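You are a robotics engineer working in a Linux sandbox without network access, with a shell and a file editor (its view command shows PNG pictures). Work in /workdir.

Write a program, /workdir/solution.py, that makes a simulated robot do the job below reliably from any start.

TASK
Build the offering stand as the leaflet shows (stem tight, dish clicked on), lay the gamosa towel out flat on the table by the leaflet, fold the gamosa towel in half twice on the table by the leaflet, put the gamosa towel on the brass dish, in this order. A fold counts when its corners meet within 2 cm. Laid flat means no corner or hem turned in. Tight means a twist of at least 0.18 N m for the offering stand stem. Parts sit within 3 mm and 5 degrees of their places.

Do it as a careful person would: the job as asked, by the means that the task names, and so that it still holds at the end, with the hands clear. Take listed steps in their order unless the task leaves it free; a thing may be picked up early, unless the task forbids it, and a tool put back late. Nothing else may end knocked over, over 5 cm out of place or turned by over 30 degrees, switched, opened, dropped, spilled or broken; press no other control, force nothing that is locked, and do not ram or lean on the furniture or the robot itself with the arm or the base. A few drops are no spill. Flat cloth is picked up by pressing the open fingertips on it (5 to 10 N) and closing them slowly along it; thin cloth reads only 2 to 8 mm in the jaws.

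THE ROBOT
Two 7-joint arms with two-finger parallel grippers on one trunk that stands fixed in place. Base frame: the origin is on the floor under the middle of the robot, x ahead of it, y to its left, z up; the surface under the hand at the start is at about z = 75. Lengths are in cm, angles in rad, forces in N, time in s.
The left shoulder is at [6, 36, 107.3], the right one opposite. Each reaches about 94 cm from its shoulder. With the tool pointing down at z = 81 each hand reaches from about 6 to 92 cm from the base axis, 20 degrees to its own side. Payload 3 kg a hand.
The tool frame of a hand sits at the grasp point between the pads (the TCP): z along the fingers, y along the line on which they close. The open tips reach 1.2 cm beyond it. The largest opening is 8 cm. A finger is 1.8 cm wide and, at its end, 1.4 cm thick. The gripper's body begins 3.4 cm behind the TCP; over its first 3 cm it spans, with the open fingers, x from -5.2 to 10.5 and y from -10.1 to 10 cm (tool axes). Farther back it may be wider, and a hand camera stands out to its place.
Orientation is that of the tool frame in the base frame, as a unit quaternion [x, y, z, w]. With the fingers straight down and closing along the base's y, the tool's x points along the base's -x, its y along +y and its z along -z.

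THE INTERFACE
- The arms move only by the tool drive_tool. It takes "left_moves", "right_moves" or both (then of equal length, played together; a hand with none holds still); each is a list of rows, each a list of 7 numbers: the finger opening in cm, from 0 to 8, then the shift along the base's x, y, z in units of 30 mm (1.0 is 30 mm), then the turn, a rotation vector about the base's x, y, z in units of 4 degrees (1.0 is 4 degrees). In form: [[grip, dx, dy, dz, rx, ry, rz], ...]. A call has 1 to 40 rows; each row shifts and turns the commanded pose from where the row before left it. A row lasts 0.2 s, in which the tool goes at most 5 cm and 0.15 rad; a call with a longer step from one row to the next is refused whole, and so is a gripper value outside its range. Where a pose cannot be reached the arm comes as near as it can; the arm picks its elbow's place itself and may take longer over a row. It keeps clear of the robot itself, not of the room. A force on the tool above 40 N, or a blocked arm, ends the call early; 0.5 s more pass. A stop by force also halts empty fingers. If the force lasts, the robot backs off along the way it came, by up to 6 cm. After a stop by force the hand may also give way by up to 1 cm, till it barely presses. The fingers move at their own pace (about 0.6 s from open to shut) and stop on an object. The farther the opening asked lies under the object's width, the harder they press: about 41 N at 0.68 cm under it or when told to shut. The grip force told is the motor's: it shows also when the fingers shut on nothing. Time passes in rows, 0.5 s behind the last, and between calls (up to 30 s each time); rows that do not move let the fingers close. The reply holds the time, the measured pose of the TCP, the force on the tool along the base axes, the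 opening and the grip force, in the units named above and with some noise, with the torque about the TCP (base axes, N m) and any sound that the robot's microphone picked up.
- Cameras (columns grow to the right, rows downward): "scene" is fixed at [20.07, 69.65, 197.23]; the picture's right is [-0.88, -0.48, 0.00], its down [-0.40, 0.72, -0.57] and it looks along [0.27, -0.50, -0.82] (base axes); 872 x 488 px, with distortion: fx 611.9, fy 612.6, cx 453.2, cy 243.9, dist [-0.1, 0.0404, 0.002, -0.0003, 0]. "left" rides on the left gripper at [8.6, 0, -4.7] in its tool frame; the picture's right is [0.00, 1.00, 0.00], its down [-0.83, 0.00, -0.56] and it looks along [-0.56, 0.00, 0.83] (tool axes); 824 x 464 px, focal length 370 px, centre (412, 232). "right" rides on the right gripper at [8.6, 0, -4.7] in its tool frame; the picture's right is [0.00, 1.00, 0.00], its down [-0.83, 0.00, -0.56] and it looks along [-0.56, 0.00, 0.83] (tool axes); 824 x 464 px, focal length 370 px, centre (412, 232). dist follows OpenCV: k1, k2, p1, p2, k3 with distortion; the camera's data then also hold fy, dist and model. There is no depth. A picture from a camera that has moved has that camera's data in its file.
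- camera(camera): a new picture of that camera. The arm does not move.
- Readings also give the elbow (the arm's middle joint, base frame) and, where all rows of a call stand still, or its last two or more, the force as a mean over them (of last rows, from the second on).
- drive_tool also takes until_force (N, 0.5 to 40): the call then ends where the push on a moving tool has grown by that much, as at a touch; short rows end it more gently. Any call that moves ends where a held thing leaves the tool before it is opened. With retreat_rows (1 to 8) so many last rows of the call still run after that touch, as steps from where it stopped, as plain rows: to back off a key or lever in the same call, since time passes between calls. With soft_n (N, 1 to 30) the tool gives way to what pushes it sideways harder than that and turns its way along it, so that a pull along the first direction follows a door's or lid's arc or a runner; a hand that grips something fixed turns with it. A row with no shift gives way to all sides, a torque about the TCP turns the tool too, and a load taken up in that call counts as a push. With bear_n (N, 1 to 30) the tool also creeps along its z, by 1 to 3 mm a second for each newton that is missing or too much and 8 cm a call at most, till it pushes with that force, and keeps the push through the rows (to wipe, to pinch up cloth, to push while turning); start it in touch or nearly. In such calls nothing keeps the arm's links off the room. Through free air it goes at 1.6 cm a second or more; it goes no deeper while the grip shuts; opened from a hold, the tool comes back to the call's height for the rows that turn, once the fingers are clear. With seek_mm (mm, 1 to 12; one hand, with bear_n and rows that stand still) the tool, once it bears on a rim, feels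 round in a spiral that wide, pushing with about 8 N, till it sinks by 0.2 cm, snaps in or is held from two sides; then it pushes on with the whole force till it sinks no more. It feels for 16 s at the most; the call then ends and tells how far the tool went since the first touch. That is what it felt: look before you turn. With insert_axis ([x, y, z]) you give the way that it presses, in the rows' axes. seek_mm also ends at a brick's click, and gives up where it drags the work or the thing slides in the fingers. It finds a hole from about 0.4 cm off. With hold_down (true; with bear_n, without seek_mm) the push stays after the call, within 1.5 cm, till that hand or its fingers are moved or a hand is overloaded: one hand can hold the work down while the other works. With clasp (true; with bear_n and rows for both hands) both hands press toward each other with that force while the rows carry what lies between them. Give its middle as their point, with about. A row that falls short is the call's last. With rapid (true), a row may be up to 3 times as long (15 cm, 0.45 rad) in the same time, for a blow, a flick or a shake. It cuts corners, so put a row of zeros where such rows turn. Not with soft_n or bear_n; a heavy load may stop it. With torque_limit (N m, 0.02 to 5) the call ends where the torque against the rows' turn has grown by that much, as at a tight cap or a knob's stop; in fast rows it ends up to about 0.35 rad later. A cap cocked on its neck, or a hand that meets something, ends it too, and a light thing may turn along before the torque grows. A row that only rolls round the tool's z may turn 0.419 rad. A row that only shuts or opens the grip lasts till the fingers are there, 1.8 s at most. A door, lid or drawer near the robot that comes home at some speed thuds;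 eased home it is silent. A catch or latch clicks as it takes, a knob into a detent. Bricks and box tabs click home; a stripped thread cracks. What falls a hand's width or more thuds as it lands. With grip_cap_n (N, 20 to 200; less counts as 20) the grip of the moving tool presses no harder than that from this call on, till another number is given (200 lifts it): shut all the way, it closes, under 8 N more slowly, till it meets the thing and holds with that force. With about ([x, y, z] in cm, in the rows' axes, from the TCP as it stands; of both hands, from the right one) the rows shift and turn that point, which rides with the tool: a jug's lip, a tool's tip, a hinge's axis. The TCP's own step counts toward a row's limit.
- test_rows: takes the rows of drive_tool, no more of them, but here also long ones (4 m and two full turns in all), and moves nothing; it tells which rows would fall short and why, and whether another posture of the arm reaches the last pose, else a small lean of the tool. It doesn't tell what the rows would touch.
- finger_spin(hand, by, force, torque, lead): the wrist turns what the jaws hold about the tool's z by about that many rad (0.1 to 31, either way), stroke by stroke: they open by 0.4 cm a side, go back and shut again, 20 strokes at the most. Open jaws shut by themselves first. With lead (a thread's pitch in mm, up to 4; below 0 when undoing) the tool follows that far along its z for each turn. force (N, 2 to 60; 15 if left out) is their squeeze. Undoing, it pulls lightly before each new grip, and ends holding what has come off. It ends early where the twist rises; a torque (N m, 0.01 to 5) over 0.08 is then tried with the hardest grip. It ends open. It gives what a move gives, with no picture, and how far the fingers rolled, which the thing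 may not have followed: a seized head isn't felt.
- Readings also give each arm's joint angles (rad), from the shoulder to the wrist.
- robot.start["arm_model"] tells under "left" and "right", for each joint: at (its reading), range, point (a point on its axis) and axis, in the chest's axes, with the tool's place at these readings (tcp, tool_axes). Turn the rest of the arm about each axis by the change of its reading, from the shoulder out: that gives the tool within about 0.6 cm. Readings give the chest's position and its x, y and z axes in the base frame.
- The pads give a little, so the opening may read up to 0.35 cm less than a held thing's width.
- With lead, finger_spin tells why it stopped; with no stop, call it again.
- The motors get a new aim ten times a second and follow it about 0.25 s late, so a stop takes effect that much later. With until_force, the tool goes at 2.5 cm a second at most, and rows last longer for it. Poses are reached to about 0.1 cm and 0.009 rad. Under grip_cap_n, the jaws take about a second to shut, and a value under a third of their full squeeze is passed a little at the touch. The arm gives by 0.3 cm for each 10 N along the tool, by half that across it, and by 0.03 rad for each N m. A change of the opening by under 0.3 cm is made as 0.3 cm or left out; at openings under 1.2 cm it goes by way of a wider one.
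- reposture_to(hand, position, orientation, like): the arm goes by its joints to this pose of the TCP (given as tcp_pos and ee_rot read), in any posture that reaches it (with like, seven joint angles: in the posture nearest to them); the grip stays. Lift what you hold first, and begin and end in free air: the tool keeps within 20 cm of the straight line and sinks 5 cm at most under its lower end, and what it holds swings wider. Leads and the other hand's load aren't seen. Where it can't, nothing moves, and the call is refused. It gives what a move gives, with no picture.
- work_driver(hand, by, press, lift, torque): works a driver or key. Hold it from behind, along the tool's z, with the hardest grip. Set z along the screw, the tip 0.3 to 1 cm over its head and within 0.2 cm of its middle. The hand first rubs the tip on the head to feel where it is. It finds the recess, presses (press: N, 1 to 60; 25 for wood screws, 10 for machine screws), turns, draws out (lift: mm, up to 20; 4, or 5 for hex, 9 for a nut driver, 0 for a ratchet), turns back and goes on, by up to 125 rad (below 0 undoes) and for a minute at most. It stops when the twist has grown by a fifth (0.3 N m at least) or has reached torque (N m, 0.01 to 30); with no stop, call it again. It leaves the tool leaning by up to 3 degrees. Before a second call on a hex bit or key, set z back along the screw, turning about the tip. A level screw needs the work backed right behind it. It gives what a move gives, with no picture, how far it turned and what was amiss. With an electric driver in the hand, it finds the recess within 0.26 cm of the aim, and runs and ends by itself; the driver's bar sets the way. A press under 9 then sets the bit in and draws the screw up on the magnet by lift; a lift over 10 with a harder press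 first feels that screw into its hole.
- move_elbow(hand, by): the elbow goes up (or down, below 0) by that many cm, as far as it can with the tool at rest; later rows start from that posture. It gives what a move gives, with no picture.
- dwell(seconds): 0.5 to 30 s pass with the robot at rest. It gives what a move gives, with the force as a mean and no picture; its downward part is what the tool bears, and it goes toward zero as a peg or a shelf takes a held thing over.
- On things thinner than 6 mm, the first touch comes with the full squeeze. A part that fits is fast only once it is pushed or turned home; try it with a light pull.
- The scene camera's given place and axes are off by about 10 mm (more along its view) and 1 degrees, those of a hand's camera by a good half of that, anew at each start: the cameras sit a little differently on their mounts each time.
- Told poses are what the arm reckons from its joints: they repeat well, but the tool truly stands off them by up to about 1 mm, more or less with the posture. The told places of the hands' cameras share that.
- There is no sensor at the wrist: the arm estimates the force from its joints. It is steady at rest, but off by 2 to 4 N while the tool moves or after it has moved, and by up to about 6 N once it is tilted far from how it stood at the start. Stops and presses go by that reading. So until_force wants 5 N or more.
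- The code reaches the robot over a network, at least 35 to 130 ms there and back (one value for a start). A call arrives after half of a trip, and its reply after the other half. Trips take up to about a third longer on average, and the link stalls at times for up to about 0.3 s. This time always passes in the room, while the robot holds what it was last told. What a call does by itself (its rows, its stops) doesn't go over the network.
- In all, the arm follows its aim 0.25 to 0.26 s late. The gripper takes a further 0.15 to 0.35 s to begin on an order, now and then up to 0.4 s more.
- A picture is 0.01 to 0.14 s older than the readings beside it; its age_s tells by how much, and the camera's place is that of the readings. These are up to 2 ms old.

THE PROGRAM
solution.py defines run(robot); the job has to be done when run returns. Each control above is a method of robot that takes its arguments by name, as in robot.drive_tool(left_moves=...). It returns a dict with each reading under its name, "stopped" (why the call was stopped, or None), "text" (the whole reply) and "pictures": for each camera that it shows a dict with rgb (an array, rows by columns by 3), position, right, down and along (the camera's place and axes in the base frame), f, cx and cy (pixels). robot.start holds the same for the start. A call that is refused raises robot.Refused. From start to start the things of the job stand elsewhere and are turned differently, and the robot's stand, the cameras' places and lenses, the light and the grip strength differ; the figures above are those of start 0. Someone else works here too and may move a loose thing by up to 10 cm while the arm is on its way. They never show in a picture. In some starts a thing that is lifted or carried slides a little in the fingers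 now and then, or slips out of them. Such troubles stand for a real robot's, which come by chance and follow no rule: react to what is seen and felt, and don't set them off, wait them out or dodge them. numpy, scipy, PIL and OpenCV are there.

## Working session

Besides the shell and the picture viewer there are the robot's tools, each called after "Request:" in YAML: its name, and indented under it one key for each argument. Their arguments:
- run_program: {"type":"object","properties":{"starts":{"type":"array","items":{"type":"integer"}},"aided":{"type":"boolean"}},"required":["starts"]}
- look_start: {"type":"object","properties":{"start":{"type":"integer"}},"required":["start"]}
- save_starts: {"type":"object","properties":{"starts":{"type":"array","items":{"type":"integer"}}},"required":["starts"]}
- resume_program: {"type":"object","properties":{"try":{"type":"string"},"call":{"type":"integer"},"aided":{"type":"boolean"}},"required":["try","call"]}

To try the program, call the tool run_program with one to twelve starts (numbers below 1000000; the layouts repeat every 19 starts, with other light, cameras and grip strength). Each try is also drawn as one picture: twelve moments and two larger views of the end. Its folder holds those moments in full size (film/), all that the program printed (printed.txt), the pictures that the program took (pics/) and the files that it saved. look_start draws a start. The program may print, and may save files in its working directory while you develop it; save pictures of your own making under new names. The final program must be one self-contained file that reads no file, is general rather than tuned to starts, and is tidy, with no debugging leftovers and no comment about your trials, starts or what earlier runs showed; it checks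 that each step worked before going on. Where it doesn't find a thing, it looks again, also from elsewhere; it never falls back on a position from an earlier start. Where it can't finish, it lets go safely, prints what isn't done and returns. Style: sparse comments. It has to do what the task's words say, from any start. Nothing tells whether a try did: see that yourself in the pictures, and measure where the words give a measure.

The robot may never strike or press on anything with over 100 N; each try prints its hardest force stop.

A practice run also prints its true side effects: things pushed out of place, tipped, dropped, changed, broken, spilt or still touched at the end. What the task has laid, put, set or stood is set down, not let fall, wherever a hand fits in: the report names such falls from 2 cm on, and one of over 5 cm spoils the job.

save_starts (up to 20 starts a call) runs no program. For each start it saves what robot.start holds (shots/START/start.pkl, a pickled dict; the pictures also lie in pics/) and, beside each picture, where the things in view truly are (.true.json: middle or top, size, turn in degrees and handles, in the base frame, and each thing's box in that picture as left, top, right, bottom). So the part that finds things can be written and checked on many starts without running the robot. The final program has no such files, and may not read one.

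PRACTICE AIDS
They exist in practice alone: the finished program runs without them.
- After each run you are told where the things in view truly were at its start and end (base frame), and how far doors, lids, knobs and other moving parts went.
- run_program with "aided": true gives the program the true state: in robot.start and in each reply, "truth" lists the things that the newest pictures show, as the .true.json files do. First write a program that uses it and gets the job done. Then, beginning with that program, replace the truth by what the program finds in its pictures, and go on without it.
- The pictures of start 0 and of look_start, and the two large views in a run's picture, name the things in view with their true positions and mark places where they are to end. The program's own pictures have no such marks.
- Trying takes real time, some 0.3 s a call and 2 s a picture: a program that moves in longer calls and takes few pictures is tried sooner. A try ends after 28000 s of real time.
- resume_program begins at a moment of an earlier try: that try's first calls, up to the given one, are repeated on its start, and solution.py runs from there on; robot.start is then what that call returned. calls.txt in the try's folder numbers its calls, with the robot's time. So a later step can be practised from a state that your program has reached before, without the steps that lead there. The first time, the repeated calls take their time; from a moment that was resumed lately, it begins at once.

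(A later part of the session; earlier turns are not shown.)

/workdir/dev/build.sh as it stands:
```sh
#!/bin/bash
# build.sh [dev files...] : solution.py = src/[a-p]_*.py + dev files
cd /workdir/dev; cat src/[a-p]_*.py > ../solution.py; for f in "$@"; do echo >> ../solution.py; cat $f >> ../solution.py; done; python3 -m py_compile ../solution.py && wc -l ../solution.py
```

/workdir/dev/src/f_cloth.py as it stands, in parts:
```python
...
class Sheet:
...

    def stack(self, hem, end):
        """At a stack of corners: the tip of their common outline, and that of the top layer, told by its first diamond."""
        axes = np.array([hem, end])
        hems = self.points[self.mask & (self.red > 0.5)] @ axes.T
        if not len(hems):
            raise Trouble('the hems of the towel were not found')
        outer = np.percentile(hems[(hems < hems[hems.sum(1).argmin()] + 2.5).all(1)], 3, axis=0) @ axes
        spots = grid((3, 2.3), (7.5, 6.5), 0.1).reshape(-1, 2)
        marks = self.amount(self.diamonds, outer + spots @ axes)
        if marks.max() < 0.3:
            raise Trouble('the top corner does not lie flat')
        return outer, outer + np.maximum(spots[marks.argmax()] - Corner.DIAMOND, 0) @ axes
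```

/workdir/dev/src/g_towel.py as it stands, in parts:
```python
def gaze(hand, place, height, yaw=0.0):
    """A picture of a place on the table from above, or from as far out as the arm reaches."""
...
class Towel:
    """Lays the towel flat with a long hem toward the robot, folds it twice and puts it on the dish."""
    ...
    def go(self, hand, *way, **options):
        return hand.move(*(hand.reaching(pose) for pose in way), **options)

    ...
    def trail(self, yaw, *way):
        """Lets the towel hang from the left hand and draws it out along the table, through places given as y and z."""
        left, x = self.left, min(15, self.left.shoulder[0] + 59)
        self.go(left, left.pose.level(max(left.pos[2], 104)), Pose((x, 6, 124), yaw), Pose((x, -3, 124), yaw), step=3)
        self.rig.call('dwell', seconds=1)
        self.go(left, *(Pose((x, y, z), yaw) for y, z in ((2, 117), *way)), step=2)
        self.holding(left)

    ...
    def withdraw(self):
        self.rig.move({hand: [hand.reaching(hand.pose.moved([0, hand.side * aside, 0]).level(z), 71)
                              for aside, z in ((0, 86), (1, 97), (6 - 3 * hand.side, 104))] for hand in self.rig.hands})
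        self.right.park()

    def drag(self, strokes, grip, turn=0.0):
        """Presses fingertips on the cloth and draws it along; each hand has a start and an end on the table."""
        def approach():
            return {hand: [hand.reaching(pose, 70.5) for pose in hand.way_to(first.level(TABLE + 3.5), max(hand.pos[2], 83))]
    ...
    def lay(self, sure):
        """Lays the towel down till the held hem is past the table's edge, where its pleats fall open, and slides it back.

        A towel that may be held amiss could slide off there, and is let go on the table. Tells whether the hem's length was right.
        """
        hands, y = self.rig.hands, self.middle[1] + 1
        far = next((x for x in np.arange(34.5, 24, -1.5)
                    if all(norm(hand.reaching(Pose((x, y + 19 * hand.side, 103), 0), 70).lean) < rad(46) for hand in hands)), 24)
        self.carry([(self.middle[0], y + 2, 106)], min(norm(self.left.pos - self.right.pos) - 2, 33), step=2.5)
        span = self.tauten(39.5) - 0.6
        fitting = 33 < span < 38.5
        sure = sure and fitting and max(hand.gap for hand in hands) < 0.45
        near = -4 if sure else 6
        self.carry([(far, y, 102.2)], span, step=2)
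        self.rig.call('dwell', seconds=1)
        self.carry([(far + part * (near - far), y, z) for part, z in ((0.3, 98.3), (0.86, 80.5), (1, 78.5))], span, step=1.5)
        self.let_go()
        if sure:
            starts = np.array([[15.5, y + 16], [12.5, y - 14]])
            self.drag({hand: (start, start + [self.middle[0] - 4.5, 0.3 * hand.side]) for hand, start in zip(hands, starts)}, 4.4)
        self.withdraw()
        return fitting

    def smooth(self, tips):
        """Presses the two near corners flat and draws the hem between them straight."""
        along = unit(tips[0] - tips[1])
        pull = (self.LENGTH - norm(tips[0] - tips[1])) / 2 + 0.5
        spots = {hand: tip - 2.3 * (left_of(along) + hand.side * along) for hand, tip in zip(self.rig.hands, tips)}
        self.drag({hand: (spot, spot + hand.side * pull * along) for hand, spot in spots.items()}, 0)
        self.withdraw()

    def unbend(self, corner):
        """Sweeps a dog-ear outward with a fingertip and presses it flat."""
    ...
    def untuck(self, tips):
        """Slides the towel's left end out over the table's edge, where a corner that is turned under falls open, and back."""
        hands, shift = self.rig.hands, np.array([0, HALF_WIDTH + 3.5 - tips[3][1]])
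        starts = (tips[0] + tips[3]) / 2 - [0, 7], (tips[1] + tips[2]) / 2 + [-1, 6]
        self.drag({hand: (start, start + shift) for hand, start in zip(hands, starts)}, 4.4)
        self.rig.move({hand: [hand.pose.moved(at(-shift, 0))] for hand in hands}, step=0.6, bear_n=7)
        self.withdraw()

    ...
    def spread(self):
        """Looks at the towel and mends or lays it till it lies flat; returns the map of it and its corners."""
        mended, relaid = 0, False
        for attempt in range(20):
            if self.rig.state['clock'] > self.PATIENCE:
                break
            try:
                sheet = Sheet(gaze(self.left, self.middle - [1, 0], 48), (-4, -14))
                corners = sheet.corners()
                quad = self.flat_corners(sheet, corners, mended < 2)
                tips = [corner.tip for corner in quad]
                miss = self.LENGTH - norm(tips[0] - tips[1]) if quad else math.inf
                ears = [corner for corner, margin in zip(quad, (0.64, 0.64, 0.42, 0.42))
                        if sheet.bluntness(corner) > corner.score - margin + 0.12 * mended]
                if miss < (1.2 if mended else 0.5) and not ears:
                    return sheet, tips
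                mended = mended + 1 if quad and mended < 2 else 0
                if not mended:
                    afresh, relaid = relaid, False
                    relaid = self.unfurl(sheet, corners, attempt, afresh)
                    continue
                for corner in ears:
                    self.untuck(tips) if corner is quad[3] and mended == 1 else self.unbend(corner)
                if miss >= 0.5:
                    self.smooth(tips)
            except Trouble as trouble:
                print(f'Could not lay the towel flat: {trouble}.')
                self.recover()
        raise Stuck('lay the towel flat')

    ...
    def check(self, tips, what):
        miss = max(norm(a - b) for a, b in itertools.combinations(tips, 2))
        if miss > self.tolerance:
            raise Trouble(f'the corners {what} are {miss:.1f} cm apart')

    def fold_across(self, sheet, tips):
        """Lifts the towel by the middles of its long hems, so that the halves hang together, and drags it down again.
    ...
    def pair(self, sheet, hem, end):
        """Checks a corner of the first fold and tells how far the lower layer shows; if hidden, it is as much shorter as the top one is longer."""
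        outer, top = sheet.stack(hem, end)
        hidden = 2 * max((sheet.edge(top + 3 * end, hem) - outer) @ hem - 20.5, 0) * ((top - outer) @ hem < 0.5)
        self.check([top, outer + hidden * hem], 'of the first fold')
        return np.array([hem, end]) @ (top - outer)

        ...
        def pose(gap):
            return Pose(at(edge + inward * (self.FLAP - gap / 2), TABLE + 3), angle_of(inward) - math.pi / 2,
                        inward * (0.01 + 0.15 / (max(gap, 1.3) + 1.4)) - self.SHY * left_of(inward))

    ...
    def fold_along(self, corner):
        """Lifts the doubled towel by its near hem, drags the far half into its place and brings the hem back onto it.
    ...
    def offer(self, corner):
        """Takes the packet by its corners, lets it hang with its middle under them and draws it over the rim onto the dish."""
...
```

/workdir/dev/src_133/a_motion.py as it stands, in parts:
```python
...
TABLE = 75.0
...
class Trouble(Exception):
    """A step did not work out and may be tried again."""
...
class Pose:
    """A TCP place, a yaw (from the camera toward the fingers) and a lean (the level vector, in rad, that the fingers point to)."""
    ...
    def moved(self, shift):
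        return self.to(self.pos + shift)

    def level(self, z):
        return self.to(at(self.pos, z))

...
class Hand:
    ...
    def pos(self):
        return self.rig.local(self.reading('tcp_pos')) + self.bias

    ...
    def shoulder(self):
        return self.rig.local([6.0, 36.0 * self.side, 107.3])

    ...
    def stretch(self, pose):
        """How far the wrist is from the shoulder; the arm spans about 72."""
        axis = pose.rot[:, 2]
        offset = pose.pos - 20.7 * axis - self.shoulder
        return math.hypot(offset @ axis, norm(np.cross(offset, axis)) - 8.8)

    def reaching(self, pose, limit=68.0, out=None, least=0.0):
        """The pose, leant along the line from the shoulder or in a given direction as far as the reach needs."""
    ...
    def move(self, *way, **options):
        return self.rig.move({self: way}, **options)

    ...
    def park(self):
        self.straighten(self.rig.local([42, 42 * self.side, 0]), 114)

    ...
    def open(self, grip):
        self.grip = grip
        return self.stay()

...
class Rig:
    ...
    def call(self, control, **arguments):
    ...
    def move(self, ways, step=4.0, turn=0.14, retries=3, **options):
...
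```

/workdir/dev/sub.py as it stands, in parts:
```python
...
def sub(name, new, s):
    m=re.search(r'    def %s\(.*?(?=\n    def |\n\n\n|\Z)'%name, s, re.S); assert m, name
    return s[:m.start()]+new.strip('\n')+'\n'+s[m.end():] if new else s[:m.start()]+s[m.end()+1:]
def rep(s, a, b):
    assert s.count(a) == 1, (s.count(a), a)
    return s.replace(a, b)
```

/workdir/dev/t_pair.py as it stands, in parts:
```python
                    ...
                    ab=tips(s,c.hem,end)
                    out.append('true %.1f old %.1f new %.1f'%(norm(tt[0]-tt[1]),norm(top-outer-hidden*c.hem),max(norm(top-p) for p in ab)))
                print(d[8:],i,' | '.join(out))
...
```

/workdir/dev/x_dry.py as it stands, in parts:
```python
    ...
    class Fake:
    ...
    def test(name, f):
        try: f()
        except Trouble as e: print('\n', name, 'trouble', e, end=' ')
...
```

```bash
cd /workdir/dev; cp -r src src_136; cat sub.py; cat > /tmp/e1.py <<'EOF'
exec(open('/workdir/dev/sub.py').read())
p='/workdir/dev/src/f_cloth.py'; s=open(p).read()
s=rep(s,'''    def stack(self, hem, end):
        """At a stack of corners: the tip of their common outline, and that of the top layer, told by its first diamond."""
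        axes = np.array([hem, end])
        hems = self.points[self.mask & (self.red > 0.5)] @ axes.T
        if not len(hems):
            raise Trouble('the hems of the towel were not found')
        outer = np.percentile(hems[(hems < hems[hems.sum(1).argmin()] + 2.5).all(1)], 3, axis=0) @ axes
''','''    def hem_ends(self, axes, reach):
        """The red points near the corner from which two axes run, in those axes."""
        hems = self.points[self.mask & (self.red > 0.5)] @ axes.T
        if not len(hems):
            raise Trouble('the hems of the towel were not found')
        return hems[(hems < hems[hems.sum(1).argmin()] + reach).all(1)]

    def jutting(self, hem, end):
        """At a stack of corners: the tip of the layer whose long hem lies outermost."""
        axes = np.array([hem, end])
        rim = np.percentile(self.hem_ends(axes, 3.5)[:, 1], 2) + 0.5
        hems = self.hem_ends(axes, 5)
        return np.percentile(hems[hems[:, 1] < rim], 3, axis=0) @ axes

    def stack(self, hem, end):
        """At a stack of corners: the tip of their common outline, and that of the top layer, told by its first diamond."""
        axes = np.array([hem, end])
        outer = np.percentile(self.hem_ends(axes, 2.5), 3, axis=0) @ axes
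''')
open(p,'w').write(s)
p='/workdir/dev/src/g_towel.py'; s=open(p).read()
s=rep(s,'''        self.check([top, outer + hidden * hem], 'of the first fold')
''','''        for lower in (outer + hidden * hem, sheet.jutting(hem, end)):
            self.check([top, lower], 'of the first fold')
''')
s=rep(s,'''        self.rig.move({hand: [hand.reaching(hand.pose.moved([0, hand.side * aside, 0]).level(z), 71)
                              for aside, z in ((0, 86), (1, 97), (6 - 3 * hand.side, 104))] for hand in self.rig.hands})
        self.right.park()
''','''        try:
            self.rig.move({hand: [hand.reaching(hand.pose.moved([0, hand.side * aside, 0]).level(z), 71)
                                  for aside, z in ((0, 86), (1, 97), (6 - 3 * hand.side, 104))] for hand in self.rig.hands}, retries=1)
        except Short:
            self.left.park()
        self.right.park()
''')
s=rep(s,'''        left, x = self.left, min(15, self.left.shoulder[0] + 59)
        self.go(left, left.pose.level(max(left.pos[2], 104)), Pose((x, 6, 124), yaw), Pose((x, -3, 124), yaw), step=3)
        self.rig.call('dwell', seconds=1)
        self.go(left, *(Pose((x, y, z), yaw) for y, z in ((2, 117), *way)), step=2)
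''','''        def pose(y, z):
            return Pose((min(15, left.shoulder[0] + math.sqrt(81 ** 2 - (y - left.shoulder[1]) ** 2)), y, z), yaw)

        left = self.left
        self.go(left, left.pose.level(max(left.pos[2], 104)), pose(6, 124), pose(-3, 124), step=3)
        self.rig.call('dwell', seconds=1)
        self.go(left, *(pose(y, z) for y, z in ((2, 117), *way)), step=2)
''')
s=rep(s,'''            starts = np.array([[15.5, y + 16], [12.5, y - 14]])
''','''            remote = self.left.stretch(Pose((28, y + 16, TABLE), 0)) > 76
            starts = np.array([[12.5, y + 9] if remote else [15.5, y + 16], [12.5, y - 14]])
''')
s=rep(s,'''                    self.untuck(tips) if corner is quad[3] and mended == 1 else self.unbend(corner)
''','''                    if corner is quad[3] and mended == 1:
                        self.untuck(tips)
                    else:
                        self.unbend(corner)
''')
open(p,'w').write(s)
EOF
python3 /tmp/e1.py; sed -i 's/max(norm(top-p) for p in ab)/norm(top-s.jutting(c.hem,end))/' t_pair.py; timeout 200 python3 t_pair.py | cut -c1-110; timeout 100 python3 mock.py | tail -3; ./build.sh x_dry.py x_dry1.py
```

```text
import re
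def sub(name, new, s):
    m=re.search(r'    def %s\(.*?(?=\n    def |\n\n\n|\Z)'%name, s, re.S); assert m, name
    return s[:m.start()]+new.strip('\n')+'\n'+s[m.end():] if new else s[:m.start()]+s[m.end()+1:]
def rep(s, a, b):
    assert s.count(a) == 1, (s.count(a), a)
    return s.replace(a, b)
132_start179 43 true 2.3 old 0.8 new 0.2 | true 3.6 old 1.0 new 3.4
132_start179 58 true 1.9 old 0.8 new 0.2 | true 2.7 old 1.6 new 2.5
132_start191 46 true 1.5 old 1.0 new 0.1 | true 1.8 old 1.2 new 1.8
132_start192 50 true 2.1 old 0.9 new 0.2 | true 3.0 old 1.4 new 3.0
132_start194 61 true 1.2 old 0.5 new 0.2 | true 1.5 old 1.5 new 1.6
132_start195 50 true 1.0 old 0.3 new 0.2 | true 1.1 old 1.3 new 1.4
132_start198 43 true 1.6 old 0.6 new 0.2 | true 1.6 old 0.9 new 1.4
132_start203 51 true 0.6 old 0.5 new 0.3 | true 0.8 old 0.8 new 1.0
132_start206 57 true 0.8 old 0.9 new 0.2 | true 0.5 old 0.7 new 0.8
133_start210 51 true 1.2 old 0.7 new 0.2 | true 1.3 old 1.2 new 1.4
133_start211 45 true 0.9 old 0.0 new 0.1 | true 1.1 old 1.2 new 1.0
133_start213 44 true 1.0 old 0.7 new 0.2 | true 1.7 old 0.8 new 0.8
133_start216 52 true 1.1 old 1.2 new 0.2 | true 1.1 old 1.0 new 1.1
133_start217 45 true 1.1 old 0.9 new 0.1 | true 1.2 old 1.2 new 1.2
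133_start218 52 true 0.7 old 0.8 new 0.4 | true 1.0 old 1.1 new 1.0
133_start222 42 true 1.0 old 0.9 new 0.3 | true 0.9 old 1.0 new 0.9
133_start224 43 true 1.1 old 0.0 new 0.4 | true 1.2 old 1.0 new 1.2
133_start226 44 true 1.2 old 0.7 new 0.2 | true 0.9 old 1.0 new 0.9
136_start228 44 true 1.0 old 0.6 new 0.4 | true 1.4 old 1.1 new 1.4
136_start229 44 true 1.3 old 0.7 new 0.3 | true 1.2 old 1.1 new 1.2
136_start231 48 true 1.1 old 0.9 new 0.3 | true 1.5 old 1.1 new 1.3
136_start232 44 true 1.6 old 0.8 new 0.2 | true 2.9 old 1.3 new 2.9
136_start233 52 true 0.9 old 0.7 new 0.2 | true 1.0 old 0.8 new 0.9
136_start234 51 true 0.8 old 0.6 new 0.3 | true 1.3 old 1.3 new 1.4
136_start237 60 true 1.1 old 0.7 new 0.2 | true 1.5 old 1.2 new 1.4
136_start238 53 true 1.2 old 0.6 new 0.1 | true 0.8 old 1.1 new 1.2
136_start240 63 true 1.0 old 0.6 new 0.4 | true 1.2 old 1.1 new 1.2
136_start244 43 true 1.3 old 0.0 new 0.1 | true 1.3 old 1.2 new 1.3
136_start246 51 true 0.6 old 0.9 new 0.6 | true 0.8 old 0.8 new 0.8
50.9 5.9 (21.5, -27) smooth the way would graze the dish ['unbend', 'go', 'move', 'move']
50.9 5.9 (27, -31) smooth the way would graze the dish ['unbend', 'go', 'move', 'move']
ok
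2000 ../solution.py
```

Request:
run_program:
  starts: [11,9]
  aided: true

```text
start 11: the program crashed; ended at 164 s after 91 calls; force stops 0; side effects: xo towel on the floor; picture: runs/137_start11/film.png
truly, at the start (base frame, cm): offering stand foot middle [48.1, -34.0, 80.3], turned -132.0 degrees; petal ring middle [44.9, -13.0, 75.6], turned -67.0 degrees; silver collar middle [35.5, -19.0, 76.0], turned -58.0 degrees; offering stand stem middle [29.0, -25.5, 77.4], turned 154.0 degrees; brass dish middle [63.6, -12.7, 76.7], turned -135.0 degrees; gamosa towel middle [80.8, 13.6, 76.9], its own corners [[79.2, 20.8, 76.1], [70.0, 11.8, 78.3], [72.1, 1.5, 76.1], [88.5, 13.0, 75.1]], 28% lying open; table by the leaflet top [66.8, -10.3, 75.0], turned -135.0 degrees; brass dish top [63.6, -12.7, 76.5], turned -135.0 degrees; offering stand leaflet middle [84.8, -28.3, 88.3], turned -135.0 degrees
truly, at the end (base frame, cm): offering stand foot middle [43.4, -40.9, 80.3], turned -106.0 degrees; petal ring middle [40.4, -13.9, 75.6], turned -85.0 degrees; silver collar middle [28.3, -19.6, 76.0], turned -92.0 degrees; offering stand stem middle [27.5, -26.3, 77.4], turned 169.0 degrees; brass dish middle [46.0, -19.5, 76.8], turned -120.0 degrees; gamosa towel middle [96.2, 37.8, 1.3], its own corners [[96.0, 40.0, 1.4], [103.8, 42.9, 1.9], [93.3, 45.1, 0.2], [88.5, 52.8, 0.1]], 37% lying open; table by the leaflet top [66.8, -10.3, 75.0], turned -135.0 degrees; brass dish top [46.0, -19.5, 76.5], turned -120.0 degrees
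[51.  5.] 
 dish 0.2 carry/lay 
 dish -0.3 withdraw/lay Traceback (most recent call last):
  File "<frozen runpy>", line 203, in _run_module_as_main
  File "<frozen runpy>", line 88, in _run_code
  File "solution.py", line 1993, in run
    DRY(locals())
    ~~~^^^^^^^^^^
  File "solution.py", line 1999, in DRY
    test('smooth', lambda: (gaze(L, t.middle - [1, 0], 48), t.unbend(C(*tips[2], 90, 1)), t.unbend(C(*tips[1], 90, -1)), t.smooth(tips), gaze(L, t.middle - [1, 0], 48)))
    ~~~~^^^^^^^^^^^^^^^^^^^^^^^^^^^^^^^^^^^^^^^^^^^^^^^^^^^^^^^^^^^^^^^^^^^^^^^^^^^^^^^^^^^^^^^^^^^^^^^^^^^^^^^^^^^^^^^^^^^^^^^^^^^^^^^^^^^^^^^^^^^^^^^^^^^^^^^^^^^^^^^^^
  File "solution.py", line 1990, in test
    try: f()
         ~^^
  File "solution.py", line 1999, in <lambda>
    test('smooth', lambda: (gaze(L, t.middle - [1, 0], 48), t.unbend(C(*tips[2], 90, 1)), t.unbend(C(*tips[1], 90, -1)), t.smooth(tips), gaze(L, t.middle - [1, 0], 48)))
                                                            ~~~~~~~~^^^^^^^^^^^^^^^^^^^^
  File "solution.py", line 1535, in unbend
    hand, pose = min(options, key=lambda option: norm(option[1].lean) + 2 * (not self.clear(option[1])))
                 ~~~^^^^^^^^^^^^^^^^^^^^^^^^^^^^^^^^^^^^^^^^^^^^^^^^^^^^^^^^^^^^^^^^^^^^^^^^^^^^^^^^^^^^
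  File "solution.py", line 1535, in <lambda>
    hand, pose = min(options, key=lambda option: norm(option[1].lean) + 2 * (not self.clear(option[1])))
                                                                                 ~~~~~~~~~~^^^^^^^^^^^
  File "solution.py", line 1375, in clear
    and min(self.rig.headroom(pose.level(z), 5) for z in range(76, 92, 3)) > 1.2)
        ~~~^^^^^^^^^^^^^^^^^^^^^^^^^^^^^^^^^^^^^^^^^^^^^^^^^^^^^^^^^^^^^^^
  File "solution.py", line 1375, in <genexpr>
    and min(self.rig.headroom(pose.level(z), 5) for z in range(76, 92, 3)) > 1.2)
            ~~~~~~~~~~~~~~~~~^^^^^^^^^^^^^^^^^^
  File "solution.py", line 317, in headroom
    radius, z = np.linalg.norm(points[:, :2] - self.dish, axis=1), points[:, 2]
                               ~~~~~~~~~~~~~~^~~~~~~~~~~
TypeError: unsupported operand type(s) for -: 'float' and 'NoneType'

start 9: the program crashed; ended at 156 s after 85 calls; force stops 2, the hardest at 40 N; side effects: xo towel on the floor; picture: runs/137_start9/film.png
truly, at the start (base frame, cm): offering stand foot middle [50.0, -35.5, 80.3], turned -90.0 degrees; petal ring middle [35.0, -22.3, 75.6], turned 8.0 degrees; silver collar middle [35.6, -31.8, 76.0], turned -3.0 degrees; offering stand stem middle [31.3, -43.0, 77.4], turned -171.0 degrees; brass dish middle [49.0, -9.0, 76.7], turned -90.0 degrees; gamosa towel middle [42.5, 21.8, 76.9], its own corners [[36.2, 25.7, 76.1], [36.1, 12.8, 78.3], [45.0, 7.1, 76.1], [48.4, 26.8, 75.1]], 28% lying open; table by the leaflet top [49.5, -5.0, 75.0], turned -90.0 degrees; brass dish top [49.0, -9.0, 76.5], turned -90.0 degrees; offering stand leaflet middle [75.0, -5.0, 88.3], turned -90.0 degrees
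truly, at the end (base frame, cm): offering stand foot middle [50.1, -36.1, 80.3], turned -90.0 degrees; petal ring middle [34.4, -23.0, 75.6], turned 3.0 degrees; silver collar middle [35.6, -31.8, 76.0], turned -3.0 degrees; offering stand stem middle [31.3, -43.0, 77.4], turned -171.0 degrees; brass dish middle [49.5, -13.9, 76.7], turned -180.0 degrees; gamosa towel middle [39.0, 48.7, 1.3], its own corners [[35.3, 61.9, 0.1], [26.9, 41.7, 1.3], [25.1, 43.2, 0.1], [43.6, 65.3, 0.1]], 32% lying open; table by the leaflet top [49.5, -5.0, 75.0], turned -90.0 degrees; brass dish top [49.5, -13.9, 76.5], turned -180.0 degrees
[28. -4.] 
 ! touch/drag ['r(12,4,77)'] the arm met something l(-4,39,135) r(-0,-23,131) Traceback (most recent call last):
  File "<frozen runpy>", line 203, in _run_module_as_main
  File "<frozen runpy>", line 88, in _run_code
  File "solution.py", line 1993, in run
    DRY(locals())
    ~~~^^^^^^^^^^
  File "solution.py", line 1999, in DRY
    test('smooth', lambda: (gaze(L, t.middle - [1, 0], 48), t.unbend(C(*tips[2], 90, 1)), t.unbend(C(*tips[1], 90, -1)), t.smooth(tips), gaze(L, t.middle - [1, 0], 48)))
    ~~~~^^^^^^^^^^^^^^^^^^^^^^^^^^^^^^^^^^^^^^^^^^^^^^^^^^^^^^^^^^^^^^^^^^^^^^^^^^^^^^^^^^^^^^^^^^^^^^^^^^^^^^^^^^^^^^^^^^^^^^^^^^^^^^^^^^^^^^^^^^^^^^^^^^^^^^^^^^^^^^^^^
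  File "solution.py", line 1990, in test
    try: f()
         ~^^
  File "solution.py", line 1999, in <lambda>
    test('smooth', lambda: (gaze(L, t.middle - [1, 0], 48), t.unbend(C(*tips[2], 90, 1)), t.unbend(C(*tips[1], 90, -1)), t.smooth(tips), gaze(L, t.middle - [1, 0], 48)))
                                                                                          ~~~~~~~~^^^^^^^^^^^^^^^^^^^^^
  File "solution.py", line 1535, in unbend
    hand, pose = min(options, key=lambda option: norm(option[1].lean) + 2 * (not self.clear(option[1])))
                 ~~~^^^^^^^^^^^^^^^^^^^^^^^^^^^^^^^^^^^^^^^^^^^^^^^^^^^^^^^^^^^^^^^^^^^^^^^^^^^^^^^^^^^^
  File "solution.py", line 1535, in <lambda>
    hand, pose = min(options, key=lambda option: norm(option[1].lean) + 2 * (not self.clear(option[1])))
                                                                                 ~~~~~~~~~~^^^^^^^^^^^
  File "solution.py", line 1375, in clear
    and min(self.rig.headroom(pose.level(z), 5) for z in range(76, 92, 3)) > 1.2)
        ~~~^^^^^^^^^^^^^^^^^^^^^^^^^^^^^^^^^^^^^^^^^^^^^^^^^^^^^^^^^^^^^^^
  File "solution.py", line 1375, in <genexpr>
    and min(self.rig.headroom(pose.level(z), 5) for z in range(76, 92, 3)) > 1.2)
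            ~~~~~~~~~~~~~~~~~^^^^^^^^^^^^^^^^^^
  File "solution.py", line 317, in headroom
    radius, z = np.linalg.norm(points[:, :2] - self.dish, axis=1), points[:, 2]
                               ~~~~~~~~~~~~~~^~~~~~~~~~~
TypeError: unsupported operand type(s) for -: 'float' and 'NoneType'
```

```bash
cd /workdir/dev; cat > x_dry1.py <<'EOF'
def DRY(v):
    globals().update({k: x for k, x in v.items() if k not in ('P',)})
    _clear = Towel.clear
    def clear(s, pose):
        rig.dish = t.dish; r = _clear(s, pose); rig.dish = None
        return r
    Towel.clear = clear
    test('smooth', lambda: (gaze(L, t.middle - [1, 0], 48), t.smooth(tips), gaze(L, t.middle - [1, 0], 48)))
    test('all', lambda: t.offer(t.fold_along(t.fold_across(Fake(), tips))))
EOF
./build.sh x_dry.py x_dry1.py
```

```text
2003 ../solution.py
```

Request:
run_program:
  starts: [11]
  aided: true

```text
start 11: the program ran to its end; ended at 497 s after 363 calls; force stops 0; side effects: xo stem on the floor; xo towel on the floor; picture: runs/138_start11/film.png
truly, at the start (base frame, cm): offering stand foot middle [48.1, -34.0, 80.3], turned -132.0 degrees; petal ring middle [44.9, -13.0, 75.6], turned -67.0 degrees; silver collar middle [35.5, -19.0, 76.0], turned -58.0 degrees; offering stand stem middle [29.0, -25.5, 77.4], turned 154.0 degrees; brass dish middle [63.6, -12.7, 76.7], turned -135.0 degrees; gamosa towel middle [80.8, 13.6, 76.9], its own corners [[79.2, 20.8, 76.1], [70.0, 11.8, 78.3], [72.1, 1.5, 76.1], [88.5, 13.0, 75.1]], 28% lying open; table by the leaflet top [66.8, -10.3, 75.0], turned -135.0 degrees; brass dish top [63.6, -12.7, 76.5], turned -135.0 degrees; offering stand leaflet middle [84.8, -28.3, 88.3], turned -135.0 degrees
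truly, at the end (base frame, cm): offering stand foot middle [46.1, -39.1, 80.3], turned -119.0 degrees; petal ring middle [35.0, -14.5, 75.6], turned -131.0 degrees; silver collar middle [31.5, -20.1, 76.0], turned -69.0 degrees; brass dish middle [39.6, -20.8, 77.3], turned -96.0 degrees; gamosa towel middle [90.3, 33.5, 0.8], its own corners [[95.6, 26.2, 0.2], [97.8, 26.1, 2.4], [87.5, 44.6, 0.3], [95.3, 50.8, 0.1]], 44% lying open; table by the leaflet top [66.8, -10.3, 75.0], turned -135.0 degrees; brass dish top [39.6, -20.8, 77.1], turned -96.0 degrees
] l(-31,13,112) r(13,-37,123) 
 ! withdraw/fold_across ['l(26,22,96)', 'r(9,7,83)'] [('left', 'meet the other arm; short by 2.7'), ('right', 'meet the other arm; short by 1.1')] l(-31,14,110) r(15,-38,122) FAILED 
 ! rise/straighten ['r(9,7,83)'] [('right', 'meet the other arm; short by 3.6')] l(-31,14,110) r(15,-38,122) 
 ! rise/straighten ['r(9,7,83)'] [('right', 'meet the other arm; short by 3.7')] l(-31,14,110) r(15,-38,122) 
 ! rise ['r(9,7,83)'] [('right', 'meet the other arm; short by 3.7')] l(-31,14,109) r(15,-38,122) FAILED fp-58 
 dish 0.6 draw_out/take 
 dish -0.4 gaze/folded 
 ! clamp/take ['r(6,-5,100)'] [('right', 'meet the other arm; short by 3.6')] l(-35,12,123) r(5,-39,130) 
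 ! clamp/take ['r(6,-5,100)'] [('right', 'meet the other arm; short by 2.9')] l(-35,14,121) r(15,-36,119) 
 ! clamp ['r(5,-4,99)'] [('right', 'meet the other arm; short by 2.0')] l(-36,16,118) r(7,-37,127) FAILED 
 ! clamp/take ['r(-2,5,77)'] [('right', 'the arm is stretched; short by 2.9')] l(-36,16,118) r(-6,-29,103) 
 ! clamp/take ['r(-1,5,77)'] [('right', 'the arm is stretched; short by 2.8')] l(-34,11,124) r(-6,-29,102) 
 ! clamp ['r(-2,5,77)'] [('right', 'the arm is stretched; short by 2.7')] l(-34,11,124) r(-6,-29,102) FAILED 
 ! sling/fold_along ['l(9,14,91)', 'r(2,3,91)'] [('right', 'meet the other arm; short by 1.1')] l(-27,-5,126) r(-23,-37,116) 
 ! sling/fold_along ['l(9,14,92)', 'r(2,3,91)'] [('right', 'meet the other arm; short by 1.1')] l(-27,-5,127) r(-24,-36,114) 
 ! sling ['l(9,15,92)', 'r(2,3,92)'] [('right', 'meet the other arm; short by 0.4')] l(-27,-6,126) r(-24,-36,113) FAILED 
 ! sling/fold_along ['l(9,15,92)', 'r(2,3,92)'] [('left', 'meet the other arm; short by 1.3'), ('right', 'meet the other arm; short by 0.8')] l(-27,-6,126) r(-24,-36,113) fp-58 
 ! clamp/take ['r(-0,6,87)'] [('right', 'the arm is stretched; short by 1.5')] l(-59,-19,138) r(-6,-28,107) 
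 ! clamp/take ['r(-1,6,87)'] [('right', 'the arm is stretched; short by 2.5')] l(-47,-25,136) r(-6,-28,107) 
 ! clamp ['r(-1,6,87)'] [('right', 'the arm is stretched; short by 2.4')] l(-47,-24,136) r(-6,-28,107) FAILED 
 ! clamp/take ['r(-1,6,86)'] [('right', 'the arm is stretched; short by 1.3')] l(-47,-24,136) r(-5,-28,107) 
 ! clamp/take ['r(-1,6,85)'] [('right', 'the arm is stretched; short by 0.7')] l(-69,-9,136) r(-5,-28,107) 
 ! clamp ['r(-1,6,85)'] [('right', 'the arm is stretched; short by 0.8')] l(-71,-7,135) r(-6,-28,106) FAILED 
 dish 1.2 offer/<module> 
 dish 1.2 offer/<module>
```

```bash
cd /workdir/dev; cut -c1-260 ../runs/138_start11/printed.txt | head -30; cat src/c_survey.py | head -40; grep -n "dish.place\|def dish\|self.middle\|SITE\|site" src/e_stand.py | head
```

```text
[51.  5.] 
 ! gaze/fold_across ['r(11,5,102)'] [('right', 'meet the other arm; short by 3.8')] l(-31,12,118) r(8,-40,130) 
 ! gaze/fold_across ['r(10,7,102)'] [('right', 'meet the other arm; short by 2.1')] l(-32,13,115) r(20,-41,118) 
 ! gaze ['r(10,7,102)'] [('right', 'meet the other arm; short by 1.9')] l(-32,15,112) r(14,-40,126) FAILED 
 ! fold_across ['r(10,7,102)'] [('right', 'meet the other arm; short by 1.4')] l(-32,15,112) r(14,-40,126) 
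 ! fold_across ['r(10,7,102)'] [('right', 'meet the other arm; short by 1.3')] l(-32,15,113) r(21,-40,116) 
 !  ['r(10,7,102)'] [('right', 'meet the other arm; short by 1.3')] l(-32,15,113) r(13,-40,126) FAILED 
 ! fold_across/<module> ['r(10,7,100)', 'l(27,31,108)'] [('left', 'meet the other arm; short by 3.3'), ('right', 'meet the other arm; short by 1.1')] l(-32,15,113) r(13,-40,127) 
 ! fold_across ['r(10,7,100)', 'l(27,31,108)'] [('left', 'meet the other arm; short by 3.4'), ('right', 'meet the other arm; short by 1.1')] l(-32,15,113) r(16,-41,124) 
 ! fold_across ['r(10,7,100)', 'l(27,31,108)'] [('left', 'meet the other arm; short by 3.4'), ('right', 'meet the other arm; short by 0.9')] l(-32,15,113) r(13,-40,127) FAILED 
 ! pinch/fold_across ['r(10,7,100)'] [('right', 'meet the other arm; short by 2.8')] l(-32,15,113) r(13,-40,127) 
 ! pinch/fold_across ['r(10,7,100)'] [('right', 'meet the other arm; short by 2.8')] l(-32,15,113) r(14,-41,126) 
 ! pinch ['r(10,7,100)'] [('right', 'meet the other arm; short by 2.8')] l(-32,15,113) r(13,-40,127) FAILED 
 ! settle/pinch ['r(10,7,100)'] [('right', 'meet the other arm; short by 2.8')] l(-32,15,113) r(13,-40,127) 
 ! settle/pinch ['r(10,7,100)'] [('right', 'meet the other arm; short by 2.8')] l(-32,15,113) r(14,-41,126) 
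 ! settle ['r(10,7,100)'] [('right', 'meet the other arm; short by 2.8')] l(-32,15,113) r(13,-40,127) FAILED 
 ! settle/pinch ['r(10,7,100)'] [('right', 'meet the other arm; short by 2.8')] l(-32,15,113) r(13,-40,127) 
 ! settle/pinch ['r(10,7,100)'] [('right', 'meet the other arm; short by 2.8')] l(-32,15,113) r(14,-41,126) 
 ! settle ['r(10,7,100)'] [('right', 'meet the other arm; short by 2.8')] l(-32,15,113) r(13,-40,127) FAILED 
 ! settle/pinch ['r(10,7,100)'] [('right', 'meet the other arm; short by 2.8')] l(-32,15,113) r(13,-40,127) 
 ! settle/pinch ['r(10,7,100)'] [('right', 'meet the other arm; short by 2.8')] l(-32,15,113) r(14,-40,126) 
 ! settle ['r(10,7,100)'] [('right', 'meet the other arm; short by 2.8')] l(-32,15,113) r(13,-40,127) FAILED 
 ! pinch/fold_across ['l(27,22,94)'] [('left', 'meet the other arm; short by 0.6')] l(-31,14,110) r(15,-35,117) 
 ! pinch/fold_across ['l(27,22,94)'] [('left', 'meet the other arm; short by 1.7')] l(-31,14,106) r(15,-35,117) 
 ! pinch ['l(27,22,94)'] [('left', 'meet the other arm; short by 1.7')] l(-29,11,115) r(15,-35,117) FAILED 
 ! settle/pinch ['l(27,22,94)'] [('left', 'meet the other arm; short by 2.9')] l(-29,11,115) r(15,-35,117) 
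 ! settle/pinch ['l(27,22,94)'] [('left', 'meet the other arm; short by 2.9')] l(-31,14,106) r(15,-35,117) 
 ! settle ['l(27,22,94)'] [('left', 'meet the other arm; short by 2.9')] l(-29,11,115) r(15,-35,117) FAILED 
 ! settle/pinch ['l(27,22,94)'] [('left', 'meet the other arm; short by 2.9')] l(-29,11,115) r(15,-35,117) 
 ! settle/pinch ['l(27,22,94)'] [('left', 'meet the other arm; short by 2.9')] l(-31,14,107) r(15,-35,117) 


def survey(rig):
    """Looks round with both hands, calibrates their cameras and takes the table's frame."""
    views = {hand: [] for hand in rig.hands}
    for x, y, z, yaw, tilt in ((42, 22, 116, 35, 30), (32, 22, 125, 0, 20), (52, 22, 122, 0, 8),
                               (48, 42, 118, -50, 30), (62, 38, 120, -95, 20)):
        rig.move({hand: [viewpoint(np.array([x, y * hand.side, z]), rad(yaw) * hand.side, rad(tilt))] for hand in rig.hands})
        for hand in rig.hands:
            views[hand].append(hand.look())
    for hand in rig.hands:
        calibrate(hand, views[hand])
    views = views[rig.left] + views[rig.right]
    origin, yaw, score = find_table(views)
    if score < 0.6:
        raise Trouble('the table was not found')
    rig.adopt_frame(origin, yaw)
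    for view in views:
        view.eye, view.axes = rig.local(view.eye), rig.axes.T @ view.axes
    return views


def overhead(hand, place, height, yaw=None, tilt=rad(10)):
    """Brings the camera straight over a place, at a yaw near the given one, and takes a picture."""
    easy = hand.easy_yaw(place)
    wanted = hand.pose.yaw if yaw is None else yaw
    poses = [viewpoint(at(place, TABLE + height), option, tilt) for option in easy + np.radians(np.arange(-135, 136, 15))]
    poses.sort(key=lambda pose: abs(pose.yaw - wanted) + max(hand.stretch(pose) - 66, 34 - hand.stretch(pose), 0))
    for pose in poses[:8]:
        way = hand.way_to(hand.reaching(pose), pose.pos[2])
        if hand.can(*way):
            hand.move(*way)
            return hand.look()
    raise Trouble('no viewpoint is in reach')
166:        away = unit(part.place - self.dish.place) * np.clip(20.5 - norm(part.place - self.dish.place), 0, 2.5)
300:        return self.STEM_TOP + 7 + 10 * max(heading(side) @ unit(self.dish.place - self.foot.place), 0)
308:            way.append(self.rim_grasp(at(self.dish.place + shift, TABLE + 14.5 * math.sin(tilt)), side, tilt))
309:        return way + [self.rim_grasp(at(self.dish.place + shift - [2, 0], self.carry_height(side)), side, self.HANG)]
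334:        base, strength = fit_rims(hand.look(), dish.rims, at(dish.place, TABLE), 1.2)
335:        if strength < 0.4 or norm(base[:2] - dish.place) > 0.6:
347:    def dish_swing(self):
361:            self.dish.place = self.foot.place = base[:2]
```

```bash
cd /workdir/dev; ./build.sh; python3 - <<'EOF'
import re,ast
s=open('/workdir/solution.py').read()
t=ast.parse(s)
names=[n.name for n in ast.walk(t) if isinstance(n,(ast.FunctionDef,ast.ClassDef))]+[x.id for n in ast.walk(t) if isinstance(n,ast.Assign) for g in n.targets for x in ast.walk(g) if isinstance(x,ast.Name) and x.id.isupper()]
print([n for n in set(names) if len(re.findall(r'\b%s\b'%n,s))<2])
print([l for l in s.splitlines() if '#' in l or 'truth' in l or 'open(' in l and 'hand' not in l and 'right' not in l and 'left' not in l])
print(max(map(len,s.splitlines())))
EOF
timeout 100 python3 mock.py | tail -1; cp ../solution.py /workdir/dev/clean_139.py
```

```text
1932 ../solution.py
[]
['    def open(self, grip):']
155
ok
```

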